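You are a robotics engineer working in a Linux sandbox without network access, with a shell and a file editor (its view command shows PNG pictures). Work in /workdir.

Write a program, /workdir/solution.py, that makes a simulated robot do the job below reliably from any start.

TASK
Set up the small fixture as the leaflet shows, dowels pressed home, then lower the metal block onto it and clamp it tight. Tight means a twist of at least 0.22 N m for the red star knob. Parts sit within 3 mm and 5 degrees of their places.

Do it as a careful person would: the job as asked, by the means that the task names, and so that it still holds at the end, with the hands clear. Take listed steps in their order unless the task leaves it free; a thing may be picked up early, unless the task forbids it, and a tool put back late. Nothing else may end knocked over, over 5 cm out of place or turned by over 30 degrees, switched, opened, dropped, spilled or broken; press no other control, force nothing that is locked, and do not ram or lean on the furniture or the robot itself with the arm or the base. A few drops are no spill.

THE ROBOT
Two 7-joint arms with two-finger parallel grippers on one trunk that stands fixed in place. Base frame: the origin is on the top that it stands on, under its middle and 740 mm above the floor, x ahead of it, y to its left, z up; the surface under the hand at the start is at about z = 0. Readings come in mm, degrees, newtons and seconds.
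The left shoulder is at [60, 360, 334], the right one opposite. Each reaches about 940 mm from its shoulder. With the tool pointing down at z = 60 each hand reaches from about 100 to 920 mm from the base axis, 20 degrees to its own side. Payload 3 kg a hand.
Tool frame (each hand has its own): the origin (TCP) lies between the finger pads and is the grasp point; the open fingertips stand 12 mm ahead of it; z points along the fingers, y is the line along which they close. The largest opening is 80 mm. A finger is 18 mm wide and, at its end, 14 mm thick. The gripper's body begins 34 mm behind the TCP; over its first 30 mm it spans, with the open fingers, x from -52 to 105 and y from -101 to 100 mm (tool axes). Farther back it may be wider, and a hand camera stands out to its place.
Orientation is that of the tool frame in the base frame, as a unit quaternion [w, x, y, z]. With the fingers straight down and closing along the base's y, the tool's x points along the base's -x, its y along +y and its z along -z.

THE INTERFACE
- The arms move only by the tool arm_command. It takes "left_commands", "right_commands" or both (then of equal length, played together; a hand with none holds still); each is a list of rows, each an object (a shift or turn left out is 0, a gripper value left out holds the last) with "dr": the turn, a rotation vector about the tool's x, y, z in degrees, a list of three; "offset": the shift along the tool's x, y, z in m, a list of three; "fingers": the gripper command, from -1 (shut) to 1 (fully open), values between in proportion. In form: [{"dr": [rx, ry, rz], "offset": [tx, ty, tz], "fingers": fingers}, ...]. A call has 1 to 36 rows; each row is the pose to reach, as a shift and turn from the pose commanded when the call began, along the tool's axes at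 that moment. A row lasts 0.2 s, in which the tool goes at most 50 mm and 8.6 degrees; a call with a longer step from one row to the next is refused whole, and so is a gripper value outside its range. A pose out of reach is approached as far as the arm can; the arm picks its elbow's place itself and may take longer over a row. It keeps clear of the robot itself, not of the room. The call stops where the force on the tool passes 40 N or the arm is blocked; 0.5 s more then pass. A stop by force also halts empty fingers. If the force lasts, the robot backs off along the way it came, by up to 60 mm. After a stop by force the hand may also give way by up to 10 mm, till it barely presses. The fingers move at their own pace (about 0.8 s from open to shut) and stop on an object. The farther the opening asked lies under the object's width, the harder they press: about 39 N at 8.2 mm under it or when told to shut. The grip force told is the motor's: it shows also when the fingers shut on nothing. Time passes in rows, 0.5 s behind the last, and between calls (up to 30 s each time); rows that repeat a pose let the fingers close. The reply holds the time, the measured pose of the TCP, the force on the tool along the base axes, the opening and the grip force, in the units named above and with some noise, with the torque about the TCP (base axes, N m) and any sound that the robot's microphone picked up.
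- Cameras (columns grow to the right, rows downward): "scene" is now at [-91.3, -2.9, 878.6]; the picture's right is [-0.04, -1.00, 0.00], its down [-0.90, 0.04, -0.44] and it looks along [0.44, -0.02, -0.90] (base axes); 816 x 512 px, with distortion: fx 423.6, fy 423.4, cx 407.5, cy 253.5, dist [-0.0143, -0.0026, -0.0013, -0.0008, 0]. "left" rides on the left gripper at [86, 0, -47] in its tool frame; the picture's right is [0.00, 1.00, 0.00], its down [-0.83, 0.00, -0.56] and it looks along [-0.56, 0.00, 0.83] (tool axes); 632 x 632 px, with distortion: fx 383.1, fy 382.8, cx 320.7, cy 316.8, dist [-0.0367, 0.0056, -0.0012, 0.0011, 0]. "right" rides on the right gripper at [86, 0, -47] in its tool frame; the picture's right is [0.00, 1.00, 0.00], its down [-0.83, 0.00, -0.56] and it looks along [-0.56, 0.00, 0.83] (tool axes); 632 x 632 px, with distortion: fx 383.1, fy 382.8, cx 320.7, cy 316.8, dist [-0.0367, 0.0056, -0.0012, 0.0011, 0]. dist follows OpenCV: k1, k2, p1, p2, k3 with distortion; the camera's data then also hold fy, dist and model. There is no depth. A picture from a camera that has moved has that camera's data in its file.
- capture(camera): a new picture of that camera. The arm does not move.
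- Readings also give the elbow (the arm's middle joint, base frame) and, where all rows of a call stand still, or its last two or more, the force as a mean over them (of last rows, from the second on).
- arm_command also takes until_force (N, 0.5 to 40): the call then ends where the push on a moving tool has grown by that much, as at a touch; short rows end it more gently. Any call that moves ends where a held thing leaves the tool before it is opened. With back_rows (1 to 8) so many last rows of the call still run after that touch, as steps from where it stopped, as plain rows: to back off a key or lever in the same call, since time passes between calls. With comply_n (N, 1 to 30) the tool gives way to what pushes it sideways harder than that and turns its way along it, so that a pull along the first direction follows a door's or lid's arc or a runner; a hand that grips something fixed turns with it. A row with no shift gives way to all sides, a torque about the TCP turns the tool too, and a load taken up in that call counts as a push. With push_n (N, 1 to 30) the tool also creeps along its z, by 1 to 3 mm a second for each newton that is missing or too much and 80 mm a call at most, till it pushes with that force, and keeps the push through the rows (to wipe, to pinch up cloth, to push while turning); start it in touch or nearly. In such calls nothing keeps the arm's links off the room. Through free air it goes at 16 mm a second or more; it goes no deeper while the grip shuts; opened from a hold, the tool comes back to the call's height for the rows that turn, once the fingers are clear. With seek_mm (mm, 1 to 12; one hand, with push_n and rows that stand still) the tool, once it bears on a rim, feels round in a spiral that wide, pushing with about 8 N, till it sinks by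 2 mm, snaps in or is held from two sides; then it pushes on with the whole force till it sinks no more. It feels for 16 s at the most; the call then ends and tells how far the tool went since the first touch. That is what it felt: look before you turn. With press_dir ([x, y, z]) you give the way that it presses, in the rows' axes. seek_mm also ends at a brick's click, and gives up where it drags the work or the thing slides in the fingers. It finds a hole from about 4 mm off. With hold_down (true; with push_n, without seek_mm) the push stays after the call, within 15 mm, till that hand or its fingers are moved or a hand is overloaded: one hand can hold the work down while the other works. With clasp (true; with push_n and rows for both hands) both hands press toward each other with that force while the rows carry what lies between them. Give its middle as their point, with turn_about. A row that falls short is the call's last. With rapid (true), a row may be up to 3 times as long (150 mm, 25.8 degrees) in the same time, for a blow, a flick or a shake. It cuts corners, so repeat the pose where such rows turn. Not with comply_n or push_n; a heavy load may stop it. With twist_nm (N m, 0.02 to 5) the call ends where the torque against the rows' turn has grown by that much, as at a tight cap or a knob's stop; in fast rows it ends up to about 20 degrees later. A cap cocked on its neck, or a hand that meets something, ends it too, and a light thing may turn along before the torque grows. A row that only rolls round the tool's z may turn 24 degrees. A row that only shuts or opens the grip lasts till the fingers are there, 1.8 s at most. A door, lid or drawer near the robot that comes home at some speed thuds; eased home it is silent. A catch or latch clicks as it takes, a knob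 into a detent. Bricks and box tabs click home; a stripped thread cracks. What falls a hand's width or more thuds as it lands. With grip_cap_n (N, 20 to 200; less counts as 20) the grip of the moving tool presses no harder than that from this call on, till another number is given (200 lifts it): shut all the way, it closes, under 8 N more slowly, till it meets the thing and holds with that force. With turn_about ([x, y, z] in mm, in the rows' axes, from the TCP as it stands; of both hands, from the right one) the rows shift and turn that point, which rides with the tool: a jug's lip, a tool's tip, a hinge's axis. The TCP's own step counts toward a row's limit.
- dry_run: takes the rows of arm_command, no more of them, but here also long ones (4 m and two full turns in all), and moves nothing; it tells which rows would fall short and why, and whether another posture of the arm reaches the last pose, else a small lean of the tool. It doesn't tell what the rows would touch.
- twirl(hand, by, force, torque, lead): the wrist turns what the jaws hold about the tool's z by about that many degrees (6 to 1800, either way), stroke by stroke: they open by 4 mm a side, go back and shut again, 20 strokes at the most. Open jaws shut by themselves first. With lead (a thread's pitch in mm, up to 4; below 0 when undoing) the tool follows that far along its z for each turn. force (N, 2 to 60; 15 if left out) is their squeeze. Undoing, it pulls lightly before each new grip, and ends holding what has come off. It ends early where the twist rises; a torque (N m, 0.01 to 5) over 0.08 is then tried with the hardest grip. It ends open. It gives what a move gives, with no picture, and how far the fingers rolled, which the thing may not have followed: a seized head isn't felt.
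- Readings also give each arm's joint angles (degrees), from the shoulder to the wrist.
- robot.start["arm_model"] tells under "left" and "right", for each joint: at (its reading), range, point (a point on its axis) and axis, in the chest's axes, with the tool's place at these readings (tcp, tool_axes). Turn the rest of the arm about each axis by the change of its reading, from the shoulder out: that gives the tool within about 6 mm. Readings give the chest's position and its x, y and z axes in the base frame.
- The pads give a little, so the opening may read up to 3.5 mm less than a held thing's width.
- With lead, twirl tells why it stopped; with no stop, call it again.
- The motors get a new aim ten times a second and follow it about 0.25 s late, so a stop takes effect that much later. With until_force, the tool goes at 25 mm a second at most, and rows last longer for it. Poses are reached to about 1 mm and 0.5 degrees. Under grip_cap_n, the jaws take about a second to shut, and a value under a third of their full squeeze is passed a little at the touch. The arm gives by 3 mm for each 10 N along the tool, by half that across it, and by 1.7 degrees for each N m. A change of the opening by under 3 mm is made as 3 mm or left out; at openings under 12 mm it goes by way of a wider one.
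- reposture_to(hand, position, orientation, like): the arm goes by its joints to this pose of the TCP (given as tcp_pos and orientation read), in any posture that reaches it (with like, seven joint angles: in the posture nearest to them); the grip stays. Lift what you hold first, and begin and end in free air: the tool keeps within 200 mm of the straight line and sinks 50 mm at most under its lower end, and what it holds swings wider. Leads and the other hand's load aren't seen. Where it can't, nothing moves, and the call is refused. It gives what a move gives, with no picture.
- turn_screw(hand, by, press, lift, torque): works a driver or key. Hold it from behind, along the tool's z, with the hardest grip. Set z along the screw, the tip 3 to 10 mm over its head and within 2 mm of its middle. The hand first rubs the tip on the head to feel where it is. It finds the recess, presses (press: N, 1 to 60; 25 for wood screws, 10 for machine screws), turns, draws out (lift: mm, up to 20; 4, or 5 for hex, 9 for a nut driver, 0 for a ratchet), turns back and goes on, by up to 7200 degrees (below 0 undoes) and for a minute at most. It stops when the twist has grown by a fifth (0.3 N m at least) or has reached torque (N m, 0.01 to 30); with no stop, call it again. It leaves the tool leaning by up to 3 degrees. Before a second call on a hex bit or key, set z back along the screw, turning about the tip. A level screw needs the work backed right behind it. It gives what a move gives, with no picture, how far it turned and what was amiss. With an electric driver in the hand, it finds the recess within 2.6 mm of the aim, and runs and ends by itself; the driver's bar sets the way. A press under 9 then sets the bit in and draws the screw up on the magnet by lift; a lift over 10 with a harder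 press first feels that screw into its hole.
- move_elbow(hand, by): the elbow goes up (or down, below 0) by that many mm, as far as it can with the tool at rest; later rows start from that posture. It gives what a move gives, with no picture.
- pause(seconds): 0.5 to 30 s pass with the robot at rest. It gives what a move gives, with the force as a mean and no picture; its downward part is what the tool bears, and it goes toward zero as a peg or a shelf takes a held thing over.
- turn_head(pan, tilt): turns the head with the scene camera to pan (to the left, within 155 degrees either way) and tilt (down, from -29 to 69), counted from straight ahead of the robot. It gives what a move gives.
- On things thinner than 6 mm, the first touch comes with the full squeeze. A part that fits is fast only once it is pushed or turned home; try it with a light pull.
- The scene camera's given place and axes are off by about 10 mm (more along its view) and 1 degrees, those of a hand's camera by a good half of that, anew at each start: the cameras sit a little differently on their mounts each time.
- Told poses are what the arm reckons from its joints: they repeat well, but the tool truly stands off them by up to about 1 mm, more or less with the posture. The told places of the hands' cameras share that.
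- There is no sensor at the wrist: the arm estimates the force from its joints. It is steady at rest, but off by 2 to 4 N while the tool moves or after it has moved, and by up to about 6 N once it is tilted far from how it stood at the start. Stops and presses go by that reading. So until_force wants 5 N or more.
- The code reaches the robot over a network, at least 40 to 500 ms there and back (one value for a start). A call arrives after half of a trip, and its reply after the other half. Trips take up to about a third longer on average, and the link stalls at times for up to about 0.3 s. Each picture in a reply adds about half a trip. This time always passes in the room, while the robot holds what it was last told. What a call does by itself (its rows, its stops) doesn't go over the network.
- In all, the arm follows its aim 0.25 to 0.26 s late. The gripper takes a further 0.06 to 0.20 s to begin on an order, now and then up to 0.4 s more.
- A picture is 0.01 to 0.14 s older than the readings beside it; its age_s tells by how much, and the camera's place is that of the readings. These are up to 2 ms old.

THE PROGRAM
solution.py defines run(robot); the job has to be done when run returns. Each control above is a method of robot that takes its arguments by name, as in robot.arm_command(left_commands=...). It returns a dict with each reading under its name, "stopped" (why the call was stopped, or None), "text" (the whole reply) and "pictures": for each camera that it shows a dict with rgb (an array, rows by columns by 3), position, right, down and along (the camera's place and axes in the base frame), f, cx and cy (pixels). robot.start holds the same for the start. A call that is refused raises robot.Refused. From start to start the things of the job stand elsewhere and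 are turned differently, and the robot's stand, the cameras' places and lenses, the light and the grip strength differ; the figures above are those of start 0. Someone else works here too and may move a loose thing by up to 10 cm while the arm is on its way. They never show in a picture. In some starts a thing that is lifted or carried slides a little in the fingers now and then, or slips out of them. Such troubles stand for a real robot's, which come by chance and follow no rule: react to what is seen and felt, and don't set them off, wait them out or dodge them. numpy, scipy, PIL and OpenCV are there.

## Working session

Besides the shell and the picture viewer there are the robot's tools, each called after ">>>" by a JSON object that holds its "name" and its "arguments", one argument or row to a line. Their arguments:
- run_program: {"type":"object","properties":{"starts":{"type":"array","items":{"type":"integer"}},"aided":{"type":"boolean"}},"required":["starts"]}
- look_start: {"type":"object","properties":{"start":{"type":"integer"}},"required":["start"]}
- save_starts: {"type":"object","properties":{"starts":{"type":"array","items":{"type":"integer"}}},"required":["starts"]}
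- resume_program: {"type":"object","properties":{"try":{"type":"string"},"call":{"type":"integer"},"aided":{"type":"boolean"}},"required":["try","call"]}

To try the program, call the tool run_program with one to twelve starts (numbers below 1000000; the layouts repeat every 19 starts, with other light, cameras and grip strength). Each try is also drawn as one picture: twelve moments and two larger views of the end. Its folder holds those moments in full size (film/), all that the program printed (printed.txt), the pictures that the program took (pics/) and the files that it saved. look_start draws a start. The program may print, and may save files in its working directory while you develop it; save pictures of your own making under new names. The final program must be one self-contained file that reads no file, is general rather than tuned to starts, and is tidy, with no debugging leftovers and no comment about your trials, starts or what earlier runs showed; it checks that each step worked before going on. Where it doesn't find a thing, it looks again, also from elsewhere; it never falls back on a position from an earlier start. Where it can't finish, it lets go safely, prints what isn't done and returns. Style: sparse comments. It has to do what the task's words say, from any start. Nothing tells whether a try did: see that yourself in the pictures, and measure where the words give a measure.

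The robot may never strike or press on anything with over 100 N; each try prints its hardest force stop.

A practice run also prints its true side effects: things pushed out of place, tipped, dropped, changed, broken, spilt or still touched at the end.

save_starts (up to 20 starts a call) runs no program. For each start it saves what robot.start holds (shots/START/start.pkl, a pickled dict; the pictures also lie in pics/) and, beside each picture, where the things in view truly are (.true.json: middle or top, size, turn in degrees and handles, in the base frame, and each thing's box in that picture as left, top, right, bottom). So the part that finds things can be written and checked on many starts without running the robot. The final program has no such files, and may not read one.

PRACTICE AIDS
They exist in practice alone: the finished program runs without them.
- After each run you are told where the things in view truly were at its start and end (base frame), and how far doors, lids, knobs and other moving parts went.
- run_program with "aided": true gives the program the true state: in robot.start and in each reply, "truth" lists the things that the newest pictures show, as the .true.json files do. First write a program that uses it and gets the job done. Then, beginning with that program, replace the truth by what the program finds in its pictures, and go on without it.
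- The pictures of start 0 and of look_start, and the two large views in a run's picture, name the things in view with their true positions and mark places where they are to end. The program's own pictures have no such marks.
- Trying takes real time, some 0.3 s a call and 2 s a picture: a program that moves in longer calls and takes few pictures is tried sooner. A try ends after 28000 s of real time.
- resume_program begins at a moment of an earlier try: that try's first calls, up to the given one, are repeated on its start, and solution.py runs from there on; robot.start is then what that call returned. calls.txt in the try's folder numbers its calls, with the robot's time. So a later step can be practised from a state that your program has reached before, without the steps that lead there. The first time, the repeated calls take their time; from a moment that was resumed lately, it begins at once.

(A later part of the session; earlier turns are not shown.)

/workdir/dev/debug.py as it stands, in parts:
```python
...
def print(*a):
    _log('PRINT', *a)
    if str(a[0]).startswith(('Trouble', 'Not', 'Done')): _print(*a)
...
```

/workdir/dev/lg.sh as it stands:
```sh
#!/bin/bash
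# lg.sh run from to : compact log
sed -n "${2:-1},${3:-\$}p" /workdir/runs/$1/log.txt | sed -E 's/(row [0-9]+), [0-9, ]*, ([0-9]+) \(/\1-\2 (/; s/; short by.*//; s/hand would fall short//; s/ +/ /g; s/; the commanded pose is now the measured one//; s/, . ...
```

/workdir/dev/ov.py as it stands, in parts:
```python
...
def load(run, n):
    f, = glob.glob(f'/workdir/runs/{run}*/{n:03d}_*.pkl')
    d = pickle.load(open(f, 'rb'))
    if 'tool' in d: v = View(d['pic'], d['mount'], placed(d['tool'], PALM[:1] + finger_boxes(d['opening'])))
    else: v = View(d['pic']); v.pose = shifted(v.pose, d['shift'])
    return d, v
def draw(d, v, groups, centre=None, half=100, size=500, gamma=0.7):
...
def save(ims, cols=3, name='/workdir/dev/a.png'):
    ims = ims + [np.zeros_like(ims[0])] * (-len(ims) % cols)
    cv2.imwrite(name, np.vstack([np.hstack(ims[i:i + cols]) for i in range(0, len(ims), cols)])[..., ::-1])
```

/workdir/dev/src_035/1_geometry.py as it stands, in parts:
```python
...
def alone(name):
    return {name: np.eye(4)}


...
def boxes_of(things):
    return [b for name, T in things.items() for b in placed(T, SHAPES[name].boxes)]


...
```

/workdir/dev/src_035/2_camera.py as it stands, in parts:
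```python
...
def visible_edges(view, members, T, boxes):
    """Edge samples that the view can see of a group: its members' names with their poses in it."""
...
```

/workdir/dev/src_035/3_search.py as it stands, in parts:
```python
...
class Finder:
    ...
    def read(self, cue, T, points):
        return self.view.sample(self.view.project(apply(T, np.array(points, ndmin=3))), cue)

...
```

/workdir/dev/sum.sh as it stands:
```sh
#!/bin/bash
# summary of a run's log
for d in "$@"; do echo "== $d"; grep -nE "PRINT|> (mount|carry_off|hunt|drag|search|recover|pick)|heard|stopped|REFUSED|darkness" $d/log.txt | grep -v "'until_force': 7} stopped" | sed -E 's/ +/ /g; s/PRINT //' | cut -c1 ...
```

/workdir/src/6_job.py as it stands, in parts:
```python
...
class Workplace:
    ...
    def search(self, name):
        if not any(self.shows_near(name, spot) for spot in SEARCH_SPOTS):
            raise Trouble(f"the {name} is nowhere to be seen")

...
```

```bash
cd /workdir; W=150 dev/sum.sh runs/037_start63; grep -n -B1 -A3 "> drag" runs/037_start63/log.txt | head; echo /workdir/runs/034_start58/state_plate_74.st > dev/resume.txt; W=170 dev/sum.sh runs/034_start58 | head -20
```

```text
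== runs/037_start63
4: > mount thick
22: > carry_off thick generator
91: > pick left thick <[ 21.6 -192.7 8. ] y-151.7>
108: #103 t1436 arm_co l [359.6 400.6 16.1] f [0.6 0. 0.5] o 28.4 q [ -90 40 55 157 -51 29 -102] {'until_force': 8} stopped in row 15 (left hand): TOU
126: > pick left thick <[359.6 397.3 8. ] y3.4>
145: watch 0.97
152: #137 t1494 arm_co l [277. -40.1 86.9] f [ 1. 0.2 -2.5] o 14.4 q [ 16 59 57 102 -41 104 -159] {'until_force': 8} stopped in row 8 (left hand): TOU
153: short 2.1
160: check thick [-0.4 1.6 0.3] 0.6 0.86
176: #157 t1527 arm_co l [275. -34.6 94.3] f [ 0.2 0.2 16.3] o 0.0 q [ 39 12 20 147 -12 21 -50] heard: snap
182: > mount block
197: > pick left block <[ 205.3 -197.2 29.1] y78.9>
215: watch 0.89
223: short 0.4
230: check block [ 0.6 -0.1 0.1] 0.3 0.92
231: > mount strap
244: > pick right strap <[ 342.9 -391.7 6.1] y-50.2>
262: watch 0.9
270: short -0.2
277: check strap [ 0.3 -0.1 -0.1] 0.1 0.99
278: > mount knob
291: > pick left knob <[ 375.8 -201.1 11.5] y-19.5>
311: watch 0.95
318: #260 t1727 arm_co l [336.9 0.4 160.9] f [ 0.5 -0.3 0.9] o 38.4 q [-36 39 86 142 -54 50 -90] {'until_force': 10} stopped in row 12 (left hand): TO
319: short 8.2
326: check knob [-0.2 0.3 -0.7] 0.1 1.0
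343: check knob [ 0.5 -1.2 4. ] 0.5 1.0
359: #297 t1955 twirl r [336.9 1.7 156.8] f [-1.5 -0.2 -0.3] o 55.2 q [ 24 3 28 146 -3 32 -23] {'by': 720, 'force': 20, 'torque': 0.22, 'lead': 1.25} 
385: twists 3 [ 25. 19. 16. 7. 15. 0. 19. 10. -2. -18. -1. 15. 25. 22. 0. -5. 10. 49. 5. 54.]
399: twists 3 [26. 45. 63. 49. 78. 85.]
406: check knob [ 0.4 -1.2 1.8] 0.4 1.0
410: Done: the block is clamped.
== runs/034_start58
35: > mount plate
48: > pick right plate <[191.2 181.9 9.2] y-101.1>
60: #71 t129 arm_co r [215.7 175.9 41.6] f [0.6 0.3 1.4] o 33.5 q [ 31 42 37 119 8 36 64] stopped in row 6 (right hand): the held thing left the tool; the commanded pose 
61: Trouble: the plate was not lifted
62: > recover plate
66: > mount plate
74: > hunt plate [191.2 181.9 9.2] list
86: best False <[184.2 173.9 15.2] y-95.1> [-2.5 3.1 99.9] q 0.64
87: best True <[184.4 174. 16. ] y-95.2> [ -1.9 2.1 100. ] q 0.65
90: > carry_off plate takewhile
93: > pick right plate <[184.2 173.9 15.2] y-95.1>
99: Trouble: the plate is no longer where it was
100: > recover plate
104: > mount plate
126: > hunt plate [184.2 173.9 15.2] list
138: best False <[183.8 173.9 13.6] y-95.3> [-5.4 2.4 99.8] q 0.63
139: best True <[184.2 173.9 15.4] y-95.3> [-4.8 2.6 99.9] q 0.64
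142: > carry_off plate takewhile
145: > pick right plate <[183.8 173.9 13.6] y-95.3>
```

>>> {"name": "run_program", "arguments": {
  "starts": [58,62,64,65,66,67,68,69,70,72,73,109],
  "aided": true
}}

```text
start 58: the program ran to its end; ended at 962 s after 420 calls; force stops 0; side effects: none; picture: runs/038_start58/film.png
truly, at the start (base frame, mm): pallet plate middle [191.0, 181.0, 9.0], turned 170.0 degrees; metal block middle [256.0, -305.0, 29.0], turned 151.0 degrees; clamp strap middle [393.0, -452.0, 6.0], turned 107.0 degrees; thin dowel middle [354.0, 129.0, 6.0], turned 161.0 degrees; thick dowel middle [384.0, 77.0, 8.0], turned -137.0 degrees; red star knob middle [602.0, -300.0, 12.0], turned 88.0 degrees; leaflet middle [587.0, -14.0, 133.0], turned -93.0 degrees; dowel holder middle [415.0, 170.0, 8.0], turned -90.0 degrees
truly, at the end (base frame, mm): pallet plate middle [325.0, -50.0, 59.0], turned -90.0 degrees; metal block middle [325.0, -51.0, 97.0], turned -90.0 degrees; clamp strap middle [380.0, -50.0, 132.0], turned -90.0 degrees; red star knob middle [387.0, -50.0, 150.0], turned -63.0 degrees
Trouble: the thick is no longer where it was
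Done: the block is clamped.

start 62: the program ran to its end; ended at 1195 s after 541 calls; force stops 0; side effects: none; picture: runs/038_start62/film.png
truly, at the start (base frame, mm): pallet plate middle [377.0, 263.0, 9.0], turned 164.0 degrees; metal block middle [168.0, -106.0, 29.0], turned 160.0 degrees; clamp strap middle [432.0, -319.0, 6.0], turned -139.0 degrees; thin dowel middle [231.0, 18.0, 6.0], turned -175.0 degrees; thick dowel middle [175.0, 56.0, 8.0], turned 23.0 degrees; red star knob middle [459.0, -512.0, 12.0], turned -117.0 degrees; leaflet middle [626.0, -42.0, 133.0], turned -88.0 degrees
truly, at the end (base frame, mm): pallet plate middle [325.0, -100.0, 59.0], turned -90.0 degrees; metal block middle [325.0, -101.0, 97.0], turned -90.0 degrees; clamp strap middle [380.0, -100.0, 132.0], turned -90.0 degrees; red star knob middle [387.0, -100.0, 150.0], turned -162.0 degrees
Trouble: the thick is no longer where it was
Trouble: the right arm was stopped on its way: stopped in row 7 (right hand): the held thing left the tool; the commanded pose is now the measured one
Done: the block is clamped.

start 64: the program ran to its end; ended at 1037 s after 483 calls; force stops 0; side effects: none; picture: runs/038_start64/film.png
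truly, at the start (base frame, mm): pallet plate middle [224.0, 247.0, 9.0], turned 134.0 degrees; metal block middle [199.0, -62.0, 29.0], turned 104.0 degrees; clamp strap middle [409.0, -386.0, 6.0], turned -65.0 degrees; thin dowel middle [488.0, 181.0, 6.0], turned 111.0 degrees; thick dowel middle [312.0, 120.0, 8.0], turned 20.0 degrees; red star knob middle [299.0, -225.0, 12.0], turned 30.0 degrees; dowel holder middle [415.0, 170.0, 8.0], turned -90.0 degrees; leaflet middle [584.0, -116.0, 133.0], turned -95.0 degrees
truly, at the end (base frame, mm): pallet plate middle [325.0, -50.0, 59.0], turned -90.0 degrees; metal block middle [325.0, -50.0, 97.0], turned -89.0 degrees; clamp strap middle [380.0, -49.0, 132.0], turned -90.0 degrees; red star knob middle [387.0, -50.0, 150.0], turned 53.0 degrees
Trouble: the thin is no longer where it was
Trouble: the fingers met something beside the thin
Trouble: the fingers met something beside the thin
Done: the block is clamped.

start 65: the program ran to its end; ended at 477 s after 263 calls; force stops 6, the hardest at 46 N; side effects: none; picture: runs/038_start65/film.png
truly, at the start (base frame, mm): pallet plate middle [254.0, 324.0, 9.0], turned -164.0 degrees; metal block middle [237.0, -273.0, 29.0], turned 59.0 degrees; clamp strap middle [390.0, -306.0, 6.0], turned -46.0 degrees; thin dowel middle [389.0, 305.0, 6.0], turned -118.0 degrees; thick dowel middle [349.0, 117.0, 8.0], turned 151.0 degrees; red star knob middle [496.0, -272.0, 12.0], turned 96.0 degrees; leaflet middle [631.0, -35.0, 133.0], turned -90.0 degrees; dowel holder middle [415.0, 170.0, 8.0], turned -90.0 degrees
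truly, at the end (base frame, mm): pallet plate middle [325.0, -50.0, 59.0], turned -90.0 degrees; metal block middle [269.0, -222.0, 52.0], turned 60.0 degrees; clamp strap middle [390.0, -306.0, 6.0], turned -46.0 degrees; thin dowel middle [325.0, -17.0, 68.0], turned 68.0 degrees; thick dowel middle [325.0, -83.0, 68.0], turned -74.0 degrees; red star knob middle [496.0, -272.0, 12.0], turned 96.0 degrees
Trouble: the fixture is nowhere to be seen
Trouble: the block does not sit in the fingers
Trouble: the right arm was stopped on its way: stopped in row 29 (right hand): the force on the tool passed its limit at 40 N (the readings are from after the stop); the commanded pose is now the measured one
Trouble: the right arm was stopped on its way: stopped in row 7 (right hand): the force on the tool passed its limit at 40 N (the readings are from after the stop); the commanded pose is now the measured one
Trouble: the right arm was stopped on its way: stopped in row 7 (right hand): the force on the tool passed its limit at 40 N (the readings are from after the stop); the commanded pose is now the measured one
Trouble: the right arm was stopped on its way: stopped in row 7 (right hand): the force on the tool passed its limit at 40 N (the readings are from after the stop); the commanded pose is now the measured one
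Not done: lowering the block, laying the strap on, tightening the knob

start 66: the program ran to its end; ended at 786 s after 318 calls; force stops 0; side effects: none; picture: runs/038_start66/film.png
truly, at the start (base frame, mm): pallet plate middle [124.0, 135.0, 9.0], turned -158.0 degrees; metal block middle [124.0, -136.0, 29.0], turned 171.0 degrees; clamp strap middle [445.0, -322.0, 6.0], turned -162.0 degrees; thin dowel middle [442.0, 173.0, 6.0], turned 157.0 degrees; thick dowel middle [287.0, 338.0, 8.0], turned 83.0 degrees; red star knob middle [264.0, -212.0, 12.0], turned 113.0 degrees; dowel holder middle [415.0, 270.0, 8.0], turned -90.0 degrees; leaflet middle [604.0, 91.0, 133.0], turned -86.0 degrees
truly, at the end (base frame, mm): pallet plate middle [325.0, 50.0, 59.0], turned -90.0 degrees; metal block middle [124.0, -136.0, 29.0], turned 171.0 degrees; clamp strap middle [445.0, -322.0, 6.0], turned -162.0 degrees; thin dowel middle [329.0, 165.0, 6.0], turned 86.0 degrees; thick dowel middle [287.0, 338.0, 8.0], turned 83.0 degrees; red star knob middle [264.0, -212.0, 12.0], turned 113.0 degrees
Trouble: the left arm was stopped on its way: stopped in row 15 (left hand): the held thing left the tool; the commanded pose is now the measured one
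Trouble: the left arm was stopped on its way: stopped in row 17 (left hand): the held thing left the tool; the commanded pose is now the measured one
Trouble: the fingers met something beside the thin
Trouble: the left arm was stopped on its way: stopped in row 8 (left hand): the held thing left the tool; the commanded pose is now the measured one
Trouble: the thin is not between the fingers
Not done: pressing the thin dowel home, pressing the thick dowel home, lowering the block, laying the strap on, tightening the knob

start 67: the program ran to its end; ended at 890 s after 389 calls; force stops 0; side effects: none; picture: runs/038_start67/film.png
truly, at the start (base frame, mm): pallet plate middle [180.0, 201.0, 9.0], turned 161.0 degrees; metal block middle [83.0, -196.0, 29.0], turned -130.0 degrees; clamp strap middle [344.0, -240.0, 6.0], turned -97.0 degrees; thin dowel middle [312.0, 399.0, 6.0], turned -95.0 degrees; thick dowel middle [295.0, 190.0, 8.0], turned 59.0 degrees; red star knob middle [444.0, -191.0, 12.0], turned -41.0 degrees; leaflet middle [515.0, 89.0, 133.0], turned -90.0 degrees; dowel holder middle [365.0, 220.0, 8.0], turned -90.0 degrees
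truly, at the end (base frame, mm): pallet plate middle [275.0, 0.0, 59.0], turned -90.0 degrees; metal block middle [275.0, 0.0, 97.0], turned -90.0 degrees; clamp strap middle [329.0, 0.0, 132.0], turned -90.0 degrees; red star knob middle [337.0, 0.0, 150.0], turned 17.0 degrees
Trouble: the thin is no longer where it was
Done: the block is clamped.

start 68: the program ran to its end; ended at 1043 s after 462 calls; force stops 0; side effects: none; picture: runs/038_start68/film.png
truly, at the start (base frame, mm): pallet plate middle [155.0, 179.0, 9.0], turned -104.0 degrees; metal block middle [219.0, -314.0, 29.0], turned -59.0 degrees; clamp strap middle [352.0, -403.0, 6.0], turned 81.0 degrees; thin dowel middle [478.0, -48.0, 6.0], turned 128.0 degrees; thick dowel middle [476.0, 53.0, 8.0], turned 0.0 degrees; red star knob middle [559.0, -439.0, 12.0], turned -4.0 degrees; leaflet middle [612.0, -82.0, 133.0], turned -92.0 degrees; dowel holder middle [415.0, 120.0, 8.0], turned -90.0 degrees
truly, at the end (base frame, mm): pallet plate middle [325.0, -100.0, 59.0], turned -90.0 degrees; metal block middle [325.0, -101.0, 97.0], turned -90.0 degrees; clamp strap middle [380.0, -101.0, 132.0], turned -90.0 degrees; red star knob middle [387.0, -100.0, 150.0], turned 121.0 degrees
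Trouble: the right arm was stopped on its way: stopped in row 32 (right hand): the held thing left the tool; the commanded pose is now the measured one
Done: the block is clamped.

start 69: the program ran to its end; ended at 1590 s after 744 calls; force stops 0; side effects: none; picture: runs/038_start69/film.png
truly, at the start (base frame, mm): pallet plate middle [128.0, 173.0, 9.0], turned 113.0 degrees; metal block middle [397.0, -334.0, 29.0], turned -43.0 degrees; clamp strap middle [232.0, -291.0, 6.0], turned -124.0 degrees; thin dowel middle [169.0, -112.0, 6.0], turned 163.0 degrees; thick dowel middle [304.0, 74.0, 8.0], turned -41.0 degrees; red star knob middle [250.0, -482.0, 12.0], turned 168.0 degrees; leaflet middle [567.0, -115.0, 133.0], turned -90.0 degrees; dowel holder middle [365.0, 120.0, 8.0], turned -90.0 degrees
truly, at the end (base frame, mm): pallet plate middle [275.0, -100.0, 59.0], turned -90.0 degrees; metal block middle [275.0, -100.0, 97.0], turned -90.0 degrees; clamp strap middle [330.0, -100.0, 132.0], turned -90.0 degrees; red star knob middle [337.0, -100.0, 150.0], turned 49.0 degrees
Trouble: the left arm was stopped on its way: stopped in row 18 (left hand): the held thing left the tool; the commanded pose is now the measured one
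Trouble: the right arm was stopped on its way: stopped in row 10 (right hand): the held thing left the tool; the commanded pose is now the measured one
Trouble: the right arm was stopped on its way: stopped in row 7 (right hand): the held thing left the tool; the commanded pose is now the measured one
Trouble: the right arm was stopped on its way: stopped in row 9 (right hand): the held thing left the tool; the commanded pose is now the measured one
Done: the block is clamped.

start 70: the program ran to its end; ended at 1458 s after 368 calls; force stops 0; side effects: none; picture: runs/038_start70/film.png
truly, at the start (base frame, mm): pallet plate middle [160.0, 114.0, 9.0], turned 64.0 degrees; metal block middle [452.0, -390.0, 29.0], turned -89.0 degrees; clamp strap middle [289.0, -302.0, 6.0], turned 9.0 degrees; thin dowel middle [359.0, 199.0, 6.0], turned 75.0 degrees; thick dowel middle [374.0, -55.0, 8.0], turned 22.0 degrees; leaflet middle [524.0, -100.0, 133.0], turned -90.0 degrees; dowel holder middle [315.0, 120.0, 8.0], turned -90.0 degrees
truly, at the end (base frame, mm): pallet plate middle [225.0, -100.0, 59.0], turned -90.0 degrees; metal block middle [452.0, -390.0, 29.0], turned -89.0 degrees; clamp strap middle [289.0, -302.0, 6.0], turned 9.0 degrees; thin dowel middle [225.0, -67.0, 68.0], turned 90.0 degrees; thick dowel middle [239.0, -21.0, 18.0], turned 47.0 degrees; red star knob middle [182.0, -390.0, 12.0], turned -82.0 degrees
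Trouble: the left arm was stopped on its way: stopped in row 23 (left hand): the held thing left the tool; the commanded pose is now the measured one
Trouble: the thick was not lifted
Trouble: the right arm was stopped on its way: stopped in row 22 (right hand): the held thing left the tool; the commanded pose is now the measured one
Trouble: the thick lies where no hand can get at it
Trouble: the thick lies where no hand can get at it
Not done: pressing the thick dowel home, lowering the block, laying the strap on, tightening the knob

start 72: the program ran to its end; ended at 1350 s after 536 calls; force stops 0; side effects: none; picture: runs/038_start72/film.png
truly, at the start (base frame, mm): pallet plate middle [294.0, 335.0, 9.0], turned -85.0 degrees; metal block middle [180.0, -50.0, 29.0], turned 62.0 degrees; clamp strap middle [263.0, -259.0, 6.0], turned 111.0 degrees; thin dowel middle [397.0, 384.0, 6.0], turned 58.0 degrees; thick dowel middle [227.0, 80.0, 8.0], turned -90.0 degrees; red star knob middle [433.0, -175.0, 12.0], turned -29.0 degrees; leaflet middle [597.0, 52.0, 133.0], turned -90.0 degrees; dowel holder middle [415.0, 270.0, 8.0], turned -90.0 degrees
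truly, at the end (base frame, mm): pallet plate middle [325.0, 50.0, 59.0], turned -90.0 degrees; metal block middle [325.0, 50.0, 97.0], turned -90.0 degrees; clamp strap middle [380.0, 50.0, 132.0], turned -90.0 degrees; red star knob middle [387.0, 50.0, 150.0], turned 126.0 degrees
Trouble: the thick is no longer where it was
Trouble: the knob was not lifted
Done: the block is clamped.

start 73: the program ran to its end; ended at 908 s after 418 calls; force stops 0; side effects: none; picture: runs/038_start73/film.png
truly, at the start (base frame, mm): pallet plate middle [240.0, 300.0, 9.0], turned 124.0 degrees; metal block middle [237.0, -141.0, 29.0], turned 10.0 degrees; clamp strap middle [392.0, -323.0, 6.0], turned 27.0 degrees; thin dowel middle [324.0, 181.0, 6.0], turned 21.0 degrees; thick dowel middle [469.0, 20.0, 8.0], turned -48.0 degrees; red star knob middle [362.0, -119.0, 12.0], turned 143.0 degrees; leaflet middle [630.0, 44.0, 133.0], turned -90.0 degrees; dowel holder middle [415.0, 270.0, 8.0], turned -90.0 degrees
truly, at the end (base frame, mm): pallet plate middle [325.0, 50.0, 59.0], turned -90.0 degrees; metal block middle [325.0, 51.0, 97.0], turned -90.0 degrees; clamp strap middle [380.0, 50.0, 132.0], turned -90.0 degrees; red star knob middle [387.0, 50.0, 150.0], turned -23.0 degrees
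Trouble: the right arm was stopped on its way: stopped in row 16 (right hand): the held thing left the tool; the commanded pose is now the measured one
Done: the block is clamped.

start 109: the program ran to its end; ended at 1535 s after 600 calls; force stops 0; side effects: none; picture: runs/038_start109/film.png
truly, at the start (base frame, mm): pallet plate middle [173.0, 216.0, 9.0], turned 151.0 degrees; metal block middle [382.0, -243.0, 29.0], turned 126.0 degrees; clamp strap middle [198.0, -56.0, 6.0], turned 142.0 degrees; thin dowel middle [437.0, 64.0, 6.0], turned 162.0 degrees; thick dowel middle [238.0, 67.0, 8.0], turned -176.0 degrees; red star knob middle [189.0, -286.0, 12.0], turned 168.0 degrees; leaflet middle [581.0, -57.0, 133.0], turned -92.0 degrees
truly, at the end (base frame, mm): pallet plate middle [325.0, -50.0, 59.0], turned -90.0 degrees; metal block middle [325.0, -50.0, 97.0], turned -90.0 degrees; clamp strap middle [380.0, -50.0, 132.0], turned -90.0 degrees; red star knob middle [189.0, -286.0, 12.0], turned 168.0 degrees
Trouble: the knob is not between the fingers
Trouble: the knob is not between the fingers
Trouble: the knob is not between the fingers
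Trouble: the knob is not between the fingers
Trouble: the knob is not between the fingers
Not done: tightening the knob
```

```bash
cd /workdir; W=170 dev/sum.sh runs/038_start65; W=200 dev/lg.sh 038_start65 1 30
```

```text
== runs/038_start65
28: Trouble: the fixture is nowhere to be seen
65: > mount plate
76: > pick right plate <[253.6 324.7 9.1] y-74.5>
95: watch 0.87
102: #91 t164 arm_co r [324.5 -31.6 66.5] f [ 1.1 2.4 -4.3] o 56.0 q [ 14 29 42 132 -41 62 -3] {'until_force': 10} stopped in row 12 (right hand): TOUCH
103: short 0.4
110: check plate [0.1 0.4 0.9] 0.0 0.96
111: > mount thin
122: > pick left thin <[388.1 306.6 6. ] y62.3>
141: watch 0.85
148: #122 t218 arm_co l [327.1 -8.7 88.9] f [-2.7 -0.4 0.7] o 10.4 q [-32 53 60 155 -22 -8 -69] {'until_force': 8} stopped in row 8 (left hand): TOUCH
149: short 2.3
156: check thin [-0.2 -0.5 -0.5] 0.4 0.75
171: #141 t251 arm_co l [326. -15. 93.7] f [-2.9 1.2 18.3] o 0.0 q [ 2 20 48 144 -34 26 -161] heard: snap
175: > mount thick
191: > pick right thick <[348.4 115.1 8. ] y153.6>
210: watch 0.78
218: short 1.8
225: check thick [-0.3 0.8 -0.5] 1.0 0.72
251: #208 t379 arm_co l [324.4 -83.4 93.9] f [-0.5 -2.3 15.3] o 0.0 q [ 23 23 33 133 -27 30 -42] heard: snap
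255: > mount block
268: > pick right block <[ 236.6 -274.2 29.3] y150.0>
286: watch 0.21
287: Trouble: the block does not sit in the fingers
288: > recover block
293: #241 t446 arm_co r [ 272.7 -225.5 88.4] f [-0.3 3. -7.5] o 56.0 q [-12 8 48 156 -18 60 0] stopped in row 29 (right hand): the force on the tool passed its limit at 4
294: Trouble: the right arm was stopped on its way: stopped in row 29 (right hand): the force on the tool passed its limit at 40 N (the readings are from after the stop);
295: > recover block
300: #246 t452 arm_co r [ 256.4 -241.4 88. ] f [-0.8 2. -8.4] o 56.0 q [-11 4 49 160 -19 57 -4] stopped in row 7 (right hand): the force on the tool passed its limit at 4
301: Trouble: the right arm was stopped on its way: stopped in row 7 (right hand): the force on the tool passed its limit at 40 N (the readings are from after the stop); 
302: > recover block
307: #251 t458 arm_co r [ 257.6 -241. 87.6] f [ 0.6 1.5 -4. ] o 56.0 q [-10 4 49 160 -19 57 -4] stopped in row 7 (right hand): the force on the tool passed its limit at 4
308: Trouble: the right arm was stopped on its way: stopped in row 7 (right hand): the force on the tool passed its limit at 40 N (the readings are from after the stop); 
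309: > recover block
314: #256 t464 arm_co r [ 257.1 -241. 87.8] f [-0.2 -0.2 -7.9] o 56.0 q [-10 4 48 161 -19 57 -4] stopped in row 7 (right hand): the force on the tool passed its limit at 
315: Trouble: the right arm was stopped on its way: stopped in row 7 (right hand): the force on the tool passed its limit at 40 N (the readings are from after the stop); 
317: #258 t466 arm_co r [ 257.9 -239.5 86.8] f [0.5 0.6 2.4] o 56.0 q [-10 4 48 161 -19 56 -5] stopped in row 4 (right hand): the force on the tool passed its limit at 46
318: #259 t467 arm_co r [ 257.8 -240.7 87.3] f [ 0.5 1.9 -7.5] o 56.0 q [-10 4 48 161 -19 56 -4] {'until_force': 8} stopped in row 2 (right hand): TOUCH
320: #260 t468 arm_co r [ 258. -240.8 87.1] f [-0.2 1.6 -1. ] o 66.1 q [-10 4 48 161 -19 56 -4] stopped in row 1 (right hand): the force on the tool passed its limit at 4
323: Not done: lowering the block, laying the strap on, tightening the knob
#1 t1 l [564.7 320.3 400.2] f [ 0.6 -3.2 -0.8] o 80.1 q [ 1 -10 4 119 1 70 4] 
#2 t2 r [ 547. -231.8 400.7] f [-0.6 1.8 -1.9] o 80.1 q [ 9 -10 6 120 1 70 14] 
#4 t6 l [428.8 618.2 399.7] f [-0.5 -1.1 0. ] o 80.1 q [-14 -20 -19 129 -7 71 -29] 
#5 t7 repost l [428.7 618.1 399.2] f [-0.5 -1.4 0.5] o 80.1 q [-24 -20 -10 129 -4 70 -32] 
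#6 t8 repost l [428.8 617.8 400.2] f [-0.2 -0.4 0.6] o 80.1 q [-34 -19 -1 129 0 70 -35] 
#8 t13 r [ 428.6 -618.5 399.2] f [ 0.6 0.6 -1.8] o 80.1 q [ -9 -21 -23 129 -9 71 -28] 
#9 t14 repost r [ 428.5 -618.4 399.6] f [ 0.5 1.7 -1.3] o 80.1 q [-20 -20 -13 129 -5 70 -31] 
#10 t16 repost r [ 428.3 -618.2 400. ] f [ 0. 1.7 -1.6] o 80.1 q [-34 -19 0 129 0 70 -35] 
pic 001 scene #11
= ['fixture']
#12 t22 turn_h r [ 428.3 -618.2 400.1] f [-0.1 1.7 -1.6] o 80.1 q [-34 -19 0 129 0 70 -35] {'pan': 0, 'tilt': 62} 
pic 002 scene #13
= ['fixture']
#14 t25 turn_h r [ 428.3 -618.2 400.1] f [-0.1 1.7 -1.5] o 80.1 q [-34 -19 0 129 0 70 -35] {'pan': 0, 'tilt': 52} 
pic 003 scene #15
= ['fixture']
#16 t28 turn_h r [ 428.3 -618.2 400.1] f [ 0. 1.7 -1.4] o 80.1 q [-34 -19 0 129 0 70 -35] {'pan': 12, 'tilt': 66} 
pic 004 scene #17
= ['fixture']
#18 t31 turn_h r [ 428.3 -618.2 400.1] f [-0.1 1.6 -1.4] o 80.1 q [-34 -19 0 129 0 70 -35] {'pan': -12, 'tilt': 66} 
pic 005 scene #19
= ['fixture']
PRINT Trouble: the fixture is nowhere to be seen
#20 t34 l [428.9 617.9 400.4] f [-0.3 -0.3 0.5] o 80.1 q [-34 -19 -1 129 0 70 -35] 
#21 t35 r [ 428.3 -618.2 400.1] f [-0.1 1.7 -1.4] o 80.1 q [-34 -19 0 129 0 70 -35] 
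```

```bash
cd /workdir; W=170 dev/sum.sh runs/038_start109 | tail -42
```

```text
294: > mount strap
309: > carry_off strap generator
310: > pick left strap <[197.9 -55.2 6. ] y-129.3>
326: #285 t730 arm_co l [ 200.4 -120. 16. ] f [ 1.5 -0.6 -1.3] o 23.6 q [ 35 37 38 130 -84 38 -47] {'until_force': 8} stopped in row 16 (left hand): TOUCH
344: > pick left strap <[ 195.9 -120.3 6. ] y169.7>
364: watch 0.83
371: #321 t822 arm_co l [379.9 -50.4 141.1] f [ 1.3 -0.7 -1.5] o 23.6 q [-23 49 76 129 -62 56 -88] {'until_force': 10} stopped in row 25 (left hand): TOUCH
372: short 1.3
379: check strap [ 0.4 -0.4 0.1] 0.3 0.99
380: > mount knob
395: > carry_off knob generator
407: > pick left knob <[ 188.7 -286.5 11.5] y-174.6>
418: Trouble: the knob is not between the fingers
419: > recover knob
423: > mount knob
433: > hunt knob [ 188.7 -286.5 11.5] list
440: best False <[ 187.9 -287.2 11.5] y4.6> [ 1.4 -1.3 100. ] q 0.95
455: > carry_off knob generator
467: > pick left knob <[ 188.5 -286.6 11.5] y-139.1>
478: Trouble: the knob is not between the fingers
479: > recover knob
483: > mount knob
491: > hunt knob [ 188.5 -286.6 11.5] list
498: best False <[ 188.2 -287. 11.7] y5.3> [ 2. -1. 100.] q 0.95
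512: > carry_off knob generator
529: > pick left knob <[ 188.4 -286.7 11.5] y-174.7>
540: Trouble: the knob is not between the fingers
541: > recover knob
545: > mount knob
561: > hunt knob [ 188.4 -286.7 11.5] list
568: best False <[ 187.9 -287.1 11.4] y4.9> [ 1.6 -0.9 100. ] q 0.96
584: > carry_off knob generator
596: > pick left knob <[ 188.6 -286.5 11.5] y-138.3>
607: Trouble: the knob is not between the fingers
608: > recover knob
612: > mount knob
620: > hunt knob [ 188.6 -286.5 11.5] list
627: best False <[ 188.1 -286.9 11.9] y4.8> [ 2. -0.7 100. ] q 0.94
643: > carry_off knob generator
655: > pick left knob <[ 188.5 -286.5 11.5] y-175.1>
666: Trouble: the knob is not between the fingers
671: Not done: tightening the knob
```

```bash
cd /workdir; W=200 dev/lg.sh 038_start109 405 419;  W=200 dev/lg.sh 038_start109 467 478; W=220 dev/lg.sh 038_start65 266 300; cat dev/ov.py | head -40; ls runs/038_start65 | grep -E "watch|pick|survey" | head -40; ls runs/038_start109 | grep pick
```

```text
2  dry_run: left : row 36 (row 36: the arm would meet the robot's body
> pick left knob <[ 188.7 -286.5 11.5] y-174.6>
#355 t903 l [428.7 618.3 400.1] f [2.5 0. 0.2] o 53.6 q [-36 -19 1 129 0 70 -35] 
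#357 t912 l [293.8 0.1 195.9] f [ 1.3 -0.1 1.2] o 53.6 q [ 26 -10 31 153 31 32 -83] 
#358 t919 l [ 188.7 -286.9 66.9] f [ 2.2 -0.3 1. ] o 53.6 q [ 38 53 42 97 -19 46 -92] 
pic 048 left #359 ([189.0, -286.0, 12.0], 168.0, 0)
fit knob [ 0.5 0.7 -0. ] [ 0. -0. 0.] q 1.00 at [ 189.1 -285.9 11.5]
#360 t921 l [ 189.1 -285.5 39.8] f [ 2.2 -0.9 0.6] o 53.6 q [ 39 56 41 96 -20 44 -92] {'until_force': 10} 
#361 t924 l [ 188.8 -286.3 22.3] f [ 1. -0.2 1. ] o 53.6 q [ 40 58 40 95 -20 43 -92] {'until_force': 10} 
#362 t925 l [ 189.3 -286.2 17.8] f [1.2 0.2 0.3] o 53.6 q [ 40 58 40 96 -21 42 -93] {'until_force': 10} 
pic 049 left #363 ([189.0, -286.0, 12.0], 168.0, 0)
fit knob [0. 0. 0.] [ 0. -0. 0.] q 0.00 at [ 189.1 -285.9 11.5]
PRINT Trouble: the knob is not between the fingers
> recover knob
> pick left knob <[ 188.5 -286.6 11.5] y-139.1>
#411 t1049 l [429.1 618. 400.5] f [ 2.1 -0.5 -0.1] o 53.6 q [-35 -19 0 129 0 70 -35] 
#413 t1058 l [297.4 -0.2 193.8] f [ 1. -0.8 0.8] o 53.6 q [ 23 -11 36 155 30 26 -58] 
#414 t1063 l [ 189.9 -287.5 68.9] f [1.9 0.1 0.4] o 53.6 q [ 48 43 30 108 -2 25 -68] 
pic 055 left #415 ([189.0, -286.0, 12.0], 168.0, 0)
fit knob [0.9 0.8 0. ] [-0. -0. -0.] q 0.82 at [ 189.5 -285.8 11.5]
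#416 t1066 l [ 189.3 -285.8 39.3] f [ 2.1 -1.4 0.6] o 53.6 q [ 49 47 28 107 -3 23 -68] {'until_force': 10} 
#417 t1068 l [ 189.9 -285.7 23.2] f [ 1.1 -0.6 0.7] o 53.6 q [ 49 49 28 106 -4 22 -68] {'until_force': 10} 
#418 t1070 l [ 188.8 -286. 17.5] f [ 2.3 -1.5 0.7] o 53.6 q [ 50 50 27 106 -4 21 -68] {'until_force': 10} 
pic 056 left #419 ([189.0, -286.0, 12.0], 168.0, 0)
fit knob [0. 0. 0.] [-0. 0. -0.] q 0.00 at [ 189.5 -285.8 11.5]
PRINT Trouble: the knob is not between the fingers
pic 036 right #221 ([237.0, -273.0, 29.0], 59.0, 0)
<[ 236.6 -274.2 29.3] y150.0>
> pick right block <[ 236.6 -274.2 29.3] y150.0>
#224 t411 r [ 332.6 -270.6 142.4] f [-0.2 2.3 -1.4] o 72.0 q [ 17 -10 -2 160 6 54 -173] 
#226 t417 r [ 255.6 -241. 96.3] f [-0.6 1.9 0. ] o 72.0 q [-10 1 50 161 -16 58 -7] 
pic 037 right #227 ([237.0, -273.0, 29.0], 59.0, 0)
fit block [ 0.8 -0.7 0.3] [ 0. -0. -0.3] q 0.94 at [ 237.3 -274.9 29.6]
#228 t419 r [ 256.1 -241.8 68.6] f [-1.6 1.6 -1.6] o 72.0 q [-10 10 46 160 -26 55 1] {'until_force': 10} 
#229 t421 r [ 257.2 -242.7 51.8] f [0.6 1.9 0.4] o 72.0 q [ -8 15 43 158 -31 54 5] {'until_force': 10} 
#230 t422 r [ 256.9 -242.2 47. ] f [-0.9 1.7 0.5] o 72.0 q [ -9 17 43 158 -33 54 7] {'until_force': 10} 
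pic 038 right #231 ([237.0, -273.0, 29.0], 59.0, 0)
fit block [0.4 0.3 0.1] [-0. -0. 0.] q 0.83 at [ 237.8 -274.7 29.7]
#232 t424 r [ 256.4 -241.9 46.9] f [-1. 0.8 0.2] o 56.3 q [ -9 17 43 158 -33 54 7] 
#233 t426 r [ 256.4 -242.1 71.7] f [-0.1 1.8 -8. ] o 56.0 q [-11 9 48 160 -25 55 0] 
grip [18.1 0. 37.7] [ 64.4 -0. -76.5]
= (right, <[ 0. 0. 97.] y-0.0>)
> lower right <[ 0. 0. 97.] y-0.0>
#235 t433 r [325.2 -93.5 157.4] f [-6.1 -7.3 12.7] o 56.0 q [ -8 -17 50 164 95 40 48] 
> watch right
pic 039 right #236 ([326.0, -118.0, 121.0], 86.0, 91)
PRINT watch 0.21
PRINT Trouble: the block does not sit in the fingers
> recover block
#237 t436 pause r [325.3 -93.4 157.4] f [-6.1 -7.2 12.7] o 56.0 q [ -8 -17 50 164 95 40 48] {'seconds': 0.5} 
#238 t438 pause r [325.3 -93.4 157.4] f [-6.2 -7.4 12.7] o 56.0 q [ -8 -17 50 164 95 40 48] {'seconds': 0.5} 
#239 t439 r [325.1 -90. 182.6] f [-0.1 1.6 -7.3] o 56.0 q [ -7 -24 49 164 93 46 54] 
> put_down right <[ 255.6 -241.2 46.6] y60.0>
#241 t446 r [ 272.7 -225.5 88.4] f [-0.3 3. -7.5] o 56.0 q [-12 8 48 156 -18 60 0] stopped in row 29 (right hand): the force on the tool passed its limit at 40 N (the readings are from after the stop)
PRINT Trouble: the right arm was stopped on its way: stopped in row 29 (right hand): the force on the tool passed its limit at 40 N (the readings are from after the stop)
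> recover block
#242 t447 pause r [ 272.9 -225.3 88.7] f [ 0.1 3.2 -7.3] o 56.0 q [-12 8 48 156 -18 60 0] {'seconds': 0.5} 
#243 t448 pause r [ 272.9 -225.3 88.7] f [ 0.1 3.2 -7.2] o 56.0 q [-12 8 48 156 -18 60 0] {'seconds': 0.5} 
#244 t450 r [ 272.4 -225. 119.1] f [ 0.3 0.9 -7.9] o 56.0 q [-12 -1 50 157 -9 63 -8] 
> put_down right <[ 255.6 -241.2 46.6] y60.0>
#246 t452 r [ 256.4 -241.4 88. ] f [-0.8 2. -8.4] o 56.0 q [-11 4 49 160 -19 57 -4] stopped in row 7 (right hand): the force on the tool passed its limit at 40 N (the readings are from after the stop)
import sys, pickle, glob
sys.path.insert(0, '/workdir/dev')
import numpy as np, cv2
G = {}
exec('\n'.join(open(f).read() for f in sorted(glob.glob('/workdir/src/[1-9]_*.py'))), G)
globals().update({k: v for k, v in G.items() if not k.startswith('__')})
np.set_printoptions(suppress=True, precision=2, linewidth=200)
def load(run, n):
    f, = glob.glob(f'/workdir/runs/{run}*/{n:03d}_*.pkl')
    d = pickle.load(open(f, 'rb'))
    if 'tool' in d: v = View(d['pic'], d['mount'], placed(d['tool'], PALM[:1] + finger_boxes(d['opening'])))
    else: v = View(d['pic']); v.pose = shifted(v.pose, d['shift'])
    return d, v
def draw(d, v, groups, centre=None, half=100, size=500, gamma=0.7):
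    img = (255 * (d['pic']['rgb'] / 255.) ** gamma).astype(np.uint8)
    c = np.array(img.shape[1::-1]) / 2 if centre is None else v.project(centre)
    s = size / (2 * half)
    M = np.array([[s, 0, size / 2 - s * c[0]], [0, s, size / 2 - s * c[1]]])
    out = cv2.warpAffine(img, M, (size, size), flags=cv2.INTER_CUBIC)
    for members, T, col in groups:
        e = visible_edges(v, members, T, [])
        for p in v.project(apply(T, e[:, :3])) @ M[:, :2].T + M[:, 2]:
            cv2.circle(out, tuple(np.round(p).astype(int)), 1, col, -1)
    return out
def save(ims, cols=3, name='/workdir/dev/a.png'):
    ims = ims + [np.zeros_like(ims[0])] * (-len(ims) % cols)
    cv2.imwrite(name, np.vstack([np.hstack(ims[i:i + cols]) for i in range(0, len(ims), cols)])[..., ::-1])
001_s_survey.pkl
002_s_survey.pkl
003_s_survey.pkl
004_s_survey.pkl
005_s_survey.pkl
006_s_survey.pkl
007_s_survey.pkl
008_s_survey.pkl
017_s_survey.pkl
019_r_pick.pkl
020_r_pick.pkl
021_r_watch.pkl
023_s_survey.pkl
025_l_pick.pkl
026_l_pick.pkl
027_l_watch.pkl
029_s_survey.pkl
031_r_pick.pkl
032_r_pick.pkl
033_r_watch.pkl
035_s_survey.pkl
037_r_pick.pkl
038_r_pick.pkl
039_r_watch.pkl
012_r_pick.pkl
013_r_pick.pkl
020_l_pick.pkl
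021_l_pick.pkl
026_r_pick.pkl
027_r_pick.pkl
032_r_pick.pkl
033_r_pick.pkl
038_l_pick.pkl
039_l_pick.pkl
042_l_pick.pkl
043_l_pick.pkl
048_l_pick.pkl
049_l_pick.pkl
055_l_pick.pkl
056_l_pick.pkl
062_l_pick.pkl
063_l_pick.pkl
069_l_pick.pkl
070_l_pick.pkl
076_l_pick.pkl
077_l_pick.pkl
```

View /workdir/runs/038_start65/film.png

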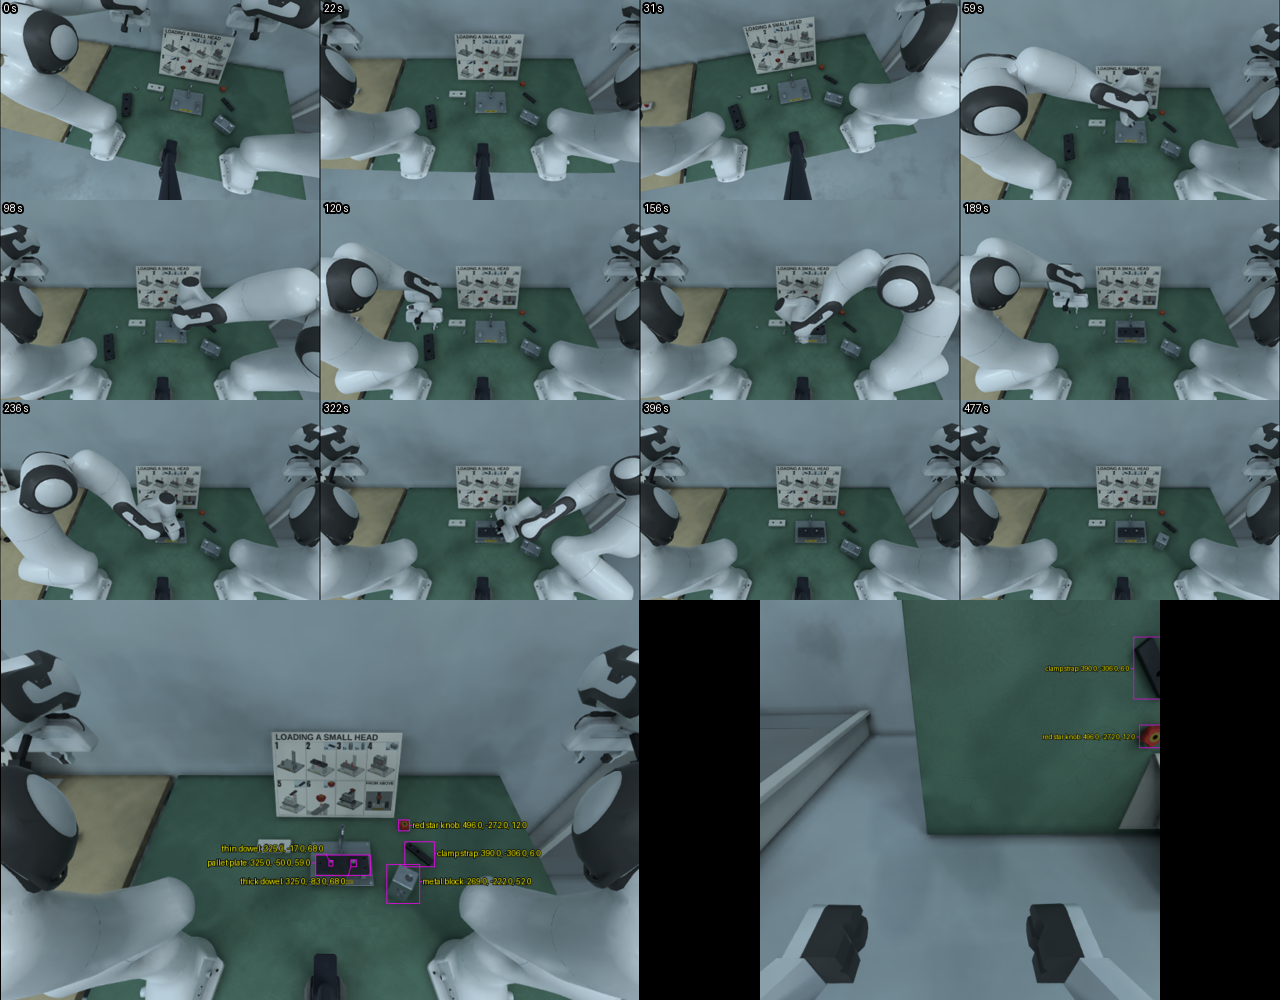

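```bash
cd /workdir; python3 - <<'E'
import glob,re,numpy as np
rows=[]
for f in sorted(glob.glob('runs/0[23]*/log.txt')):
    L=open(f).read().split('\n'); cur=None
    for i,l in enumerate(L):
        m=re.search(r'> pick (\w+) (block|plate)',l)
        if m: cur=dict(f=f.split('/')[1],part=m[2],g=[],ev='')
        elif cur:
            m=re.search(r'grip \[(.*?)\] \[(.*?)\]',l)
            if m: cur['g'].append((np.array(m[1].split(),float),np.array(m[2].split(),float)))
            if 'Trouble' in l: cur['ev']=l.strip()[15:70]
            if 'Trouble' in l or '> let_go' in l or len(cur['g'])==2:
                if cur['g']:
                    p,z=cur['g'][0]; z=z/100; off=np.linalg.norm(p-z*(p@z)); pit=lambda z: np.degrees(np.arctan2(z[0],-z[2]))
                    rows.append((cur['part'],round(off),round(pit(z)),round(pit(cur['g'][1][1])-pit(z),1) if len(cur['g'])>1 else None,cur['f'],cur['ev']))
                cur=None
for r in sorted(rows,key=lambda r:r[:2]):
    if r[1]>=(14 if r[0]=='block' else 22) or r[5]: print(*r)
print(len([r for r in rows if r[0]=='block']))
E
cat > dev/t44.py <<'E'
from ov import *
ims=[]
for run,n,name in (('038_start109',48,'knob'),('038_start109',49,'knob'),('038_start65',39,'block')):
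    d,v=load(run,n); T=d['things'][name] if name=='knob' else d['tool']@d['grip']
    ims.append(draw(d,v,[(alone(name),T,(0,255,255))],half=316))
    print(len(visible_edges(v,alone(name),T,[])),len(visible_edges(v,alone(name),T,boxes_of({k:P for k,P in d['things'].items() if k!=name}))),{k:P[:3,3] for k,P in d['things'].items()})
save(ims)
E
cd dev; python3 t44.py
```

```text
block 0 0 None 024_start13 the right arm was stopped on its way: stopped in row 15
block 15 180 None 025_start17 the right arm was stopped on its way: stopped in row 4 
block 16 180 None 025_start17 
block 17 40 0.0 027_start2 
block 17 40 0.1 034_start59 
block 18 30 -0.3 020_start10 
block 18 40 -0.0 020_start11 
block 18 40 0.3 020_start3 
block 18 40 -0.1 020_start6 
block 18 40 -0.2 020_start9 
block 18 30 -0.3 023_start16 
block 18 15 -0.1 024_start13 
block 18 30 -0.3 025_start12 
block 18 30 0.2 025_start17 
block 18 40 0.2 025_start8 
block 18 40 None 025_start8 the right arm was stopped on its way: stopped in row 14
block 18 40 -0.2 027_start1 
block 18 40 0.1 027_start25 
block 18 40 -0.0 027_start30 
block 18 30 0.2 027_start31 
block 18 40 0.3 027_start32 
block 18 40 0.0 027_start34 
block 18 40 -0.2 031_start38 
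block 18 40 -0.0 031_start41 
block 18 40 0.2 031_start43 
block 18 30 0.1 031_start46 
block 18 30 -0.3 031_start52 
block 18 40 0.0 031_start53 
block 18 30 -0.0 031_start54 
block 18 40 -0.2 031_start56 
block 18 40 -0.4 034_start57 
block 18 40 None 034_start60 the right arm was stopped on its way: stopped in row 3 
block 18 30 -0.2 034_start71 
block 18 30 -0.3 034_start90 
block 18 40 0.2 037_start63 
block 18 30 -0.3 038_start109 
block 18 41 -0.2 038_start58 
block 18 40 0.0 038_start62 
block 18 40 -0.0 038_start68 
block 18 30 0.0 038_start69 
block 18 30 -0.3 038_start73 
block 19 30 -0.0 021_start15 
block 19 40 0.3 024_start18 
block 19 40 -0.2 025_start1 
block 19 40 -0.1 025_start8 
block 19 40 -0.0 034_start60 
block 19 40 0.1 038_start72 
block 23 40 -0.0 025_start17 
block 24 40 None 020_start11 
block 24 15 0.2 024_start14 
block 24 40 None 027_start30 
block 24 15 0.1 031_start42 
block 24 15 -0.2 034_start61 
block 24 40 None 038_start68 
block 28 180 None 025_start8 
block 30 0 0.1 020_start7 
block 30 40 0.2 025_start17 
block 30 40 -0.1 027_start28 
block 30 0 0.0 031_start45 
block 30 15 0.1 031_start55 
block 30 0 0.3 038_start64 
block 31 40 0.2 025_start17 
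block 31 40 0.0 031_start48 
block 31 40 0.5 038_start67 
block 38 40 None 038_start65 the block does not sit in the fingers
plate 18 30 None 025_start8 the right arm was stopped on its way: stopped in row 7 
plate 18 40 None 027_start2 the left arm was stopped on its way: stopped in row 6 (
plate 18 30 None 031_start54 the right arm was stopped on its way: stopped in row 29
plate 23 30 -0.3 021_start3 
plate 24 30 13.7 020_start3 
plate 24 0 None 027_start25 
plate 24 30 -0.2 031_start38 
plate 24 30 -0.7 034_start57 
plate 24 0 None 034_start63 
plate 24 30 -0.4 038_start58 
plate 25 40 None 024_start2 the left arm was stopped on its way: stopped in row 21 
plate 25 30 -0.4 027_start1 
plate 25 30 None 034_start60 the right arm was stopped on its way: stopped in row 10
plate 27 45 None 023_start16 
plate 28 -28 None 031_start54 the right arm was stopped on its way: stopped in row 3 
plate 30 15 -0.2 021_start12 
plate 30 30 -0.3 027_start30 
plate 30 15 -0.2 031_start41 
plate 38 0 4.1 023_start13 
plate 38 0 8.7 023_start16 
plate 38 0 0.6 024_start13 
plate 38 0 None 025_start12 
plate 38 0 2.4 027_start31 
plate 38 0 0.7 027_start32 
plate 38 15 0.4 031_start45 
plate 38 0 0.5 031_start53 
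plate 38 15 0.0 031_start56 
plate 38 15 -0.1 034_start60 
plate 38 15 -0.1 038_start64 
plate 38 0 2.4 038_start69 
plate 38 0 0.7 038_start70 
plate 39 0 3.7 021_start13 
69
39 39 {'fixture': array([324.27, -50.78,   0.08]), 'leaflet': array([488.15, -55.59,  -0.01]), 'holder': array([416.02, 170.57,   7.96]), 'knob': array([ 188.67, -286.51,   11.5 ])}
0 0 {'fixture': array([324.27, -50.78,   0.08]), 'leaflet': array([488.15, -55.59,  -0.01]), 'holder': array([416.02, 170.57,   7.96]), 'knob': array([ 188.67, -286.51,   11.5 ])}
233 233 {'leaflet': array([534.48, -39.58,  -0.01]), 'block': array([ 236.57, -274.23,   29.31]), 'holder': array([414.42, 169.39,   7.98]), 'strap': array([ 391.16, -304.77,    5.99]), 'knob': array([ 496.18, -277.35,   11.5 ]), 'fixture': array([324.56, -51.55,   0.03])}
```

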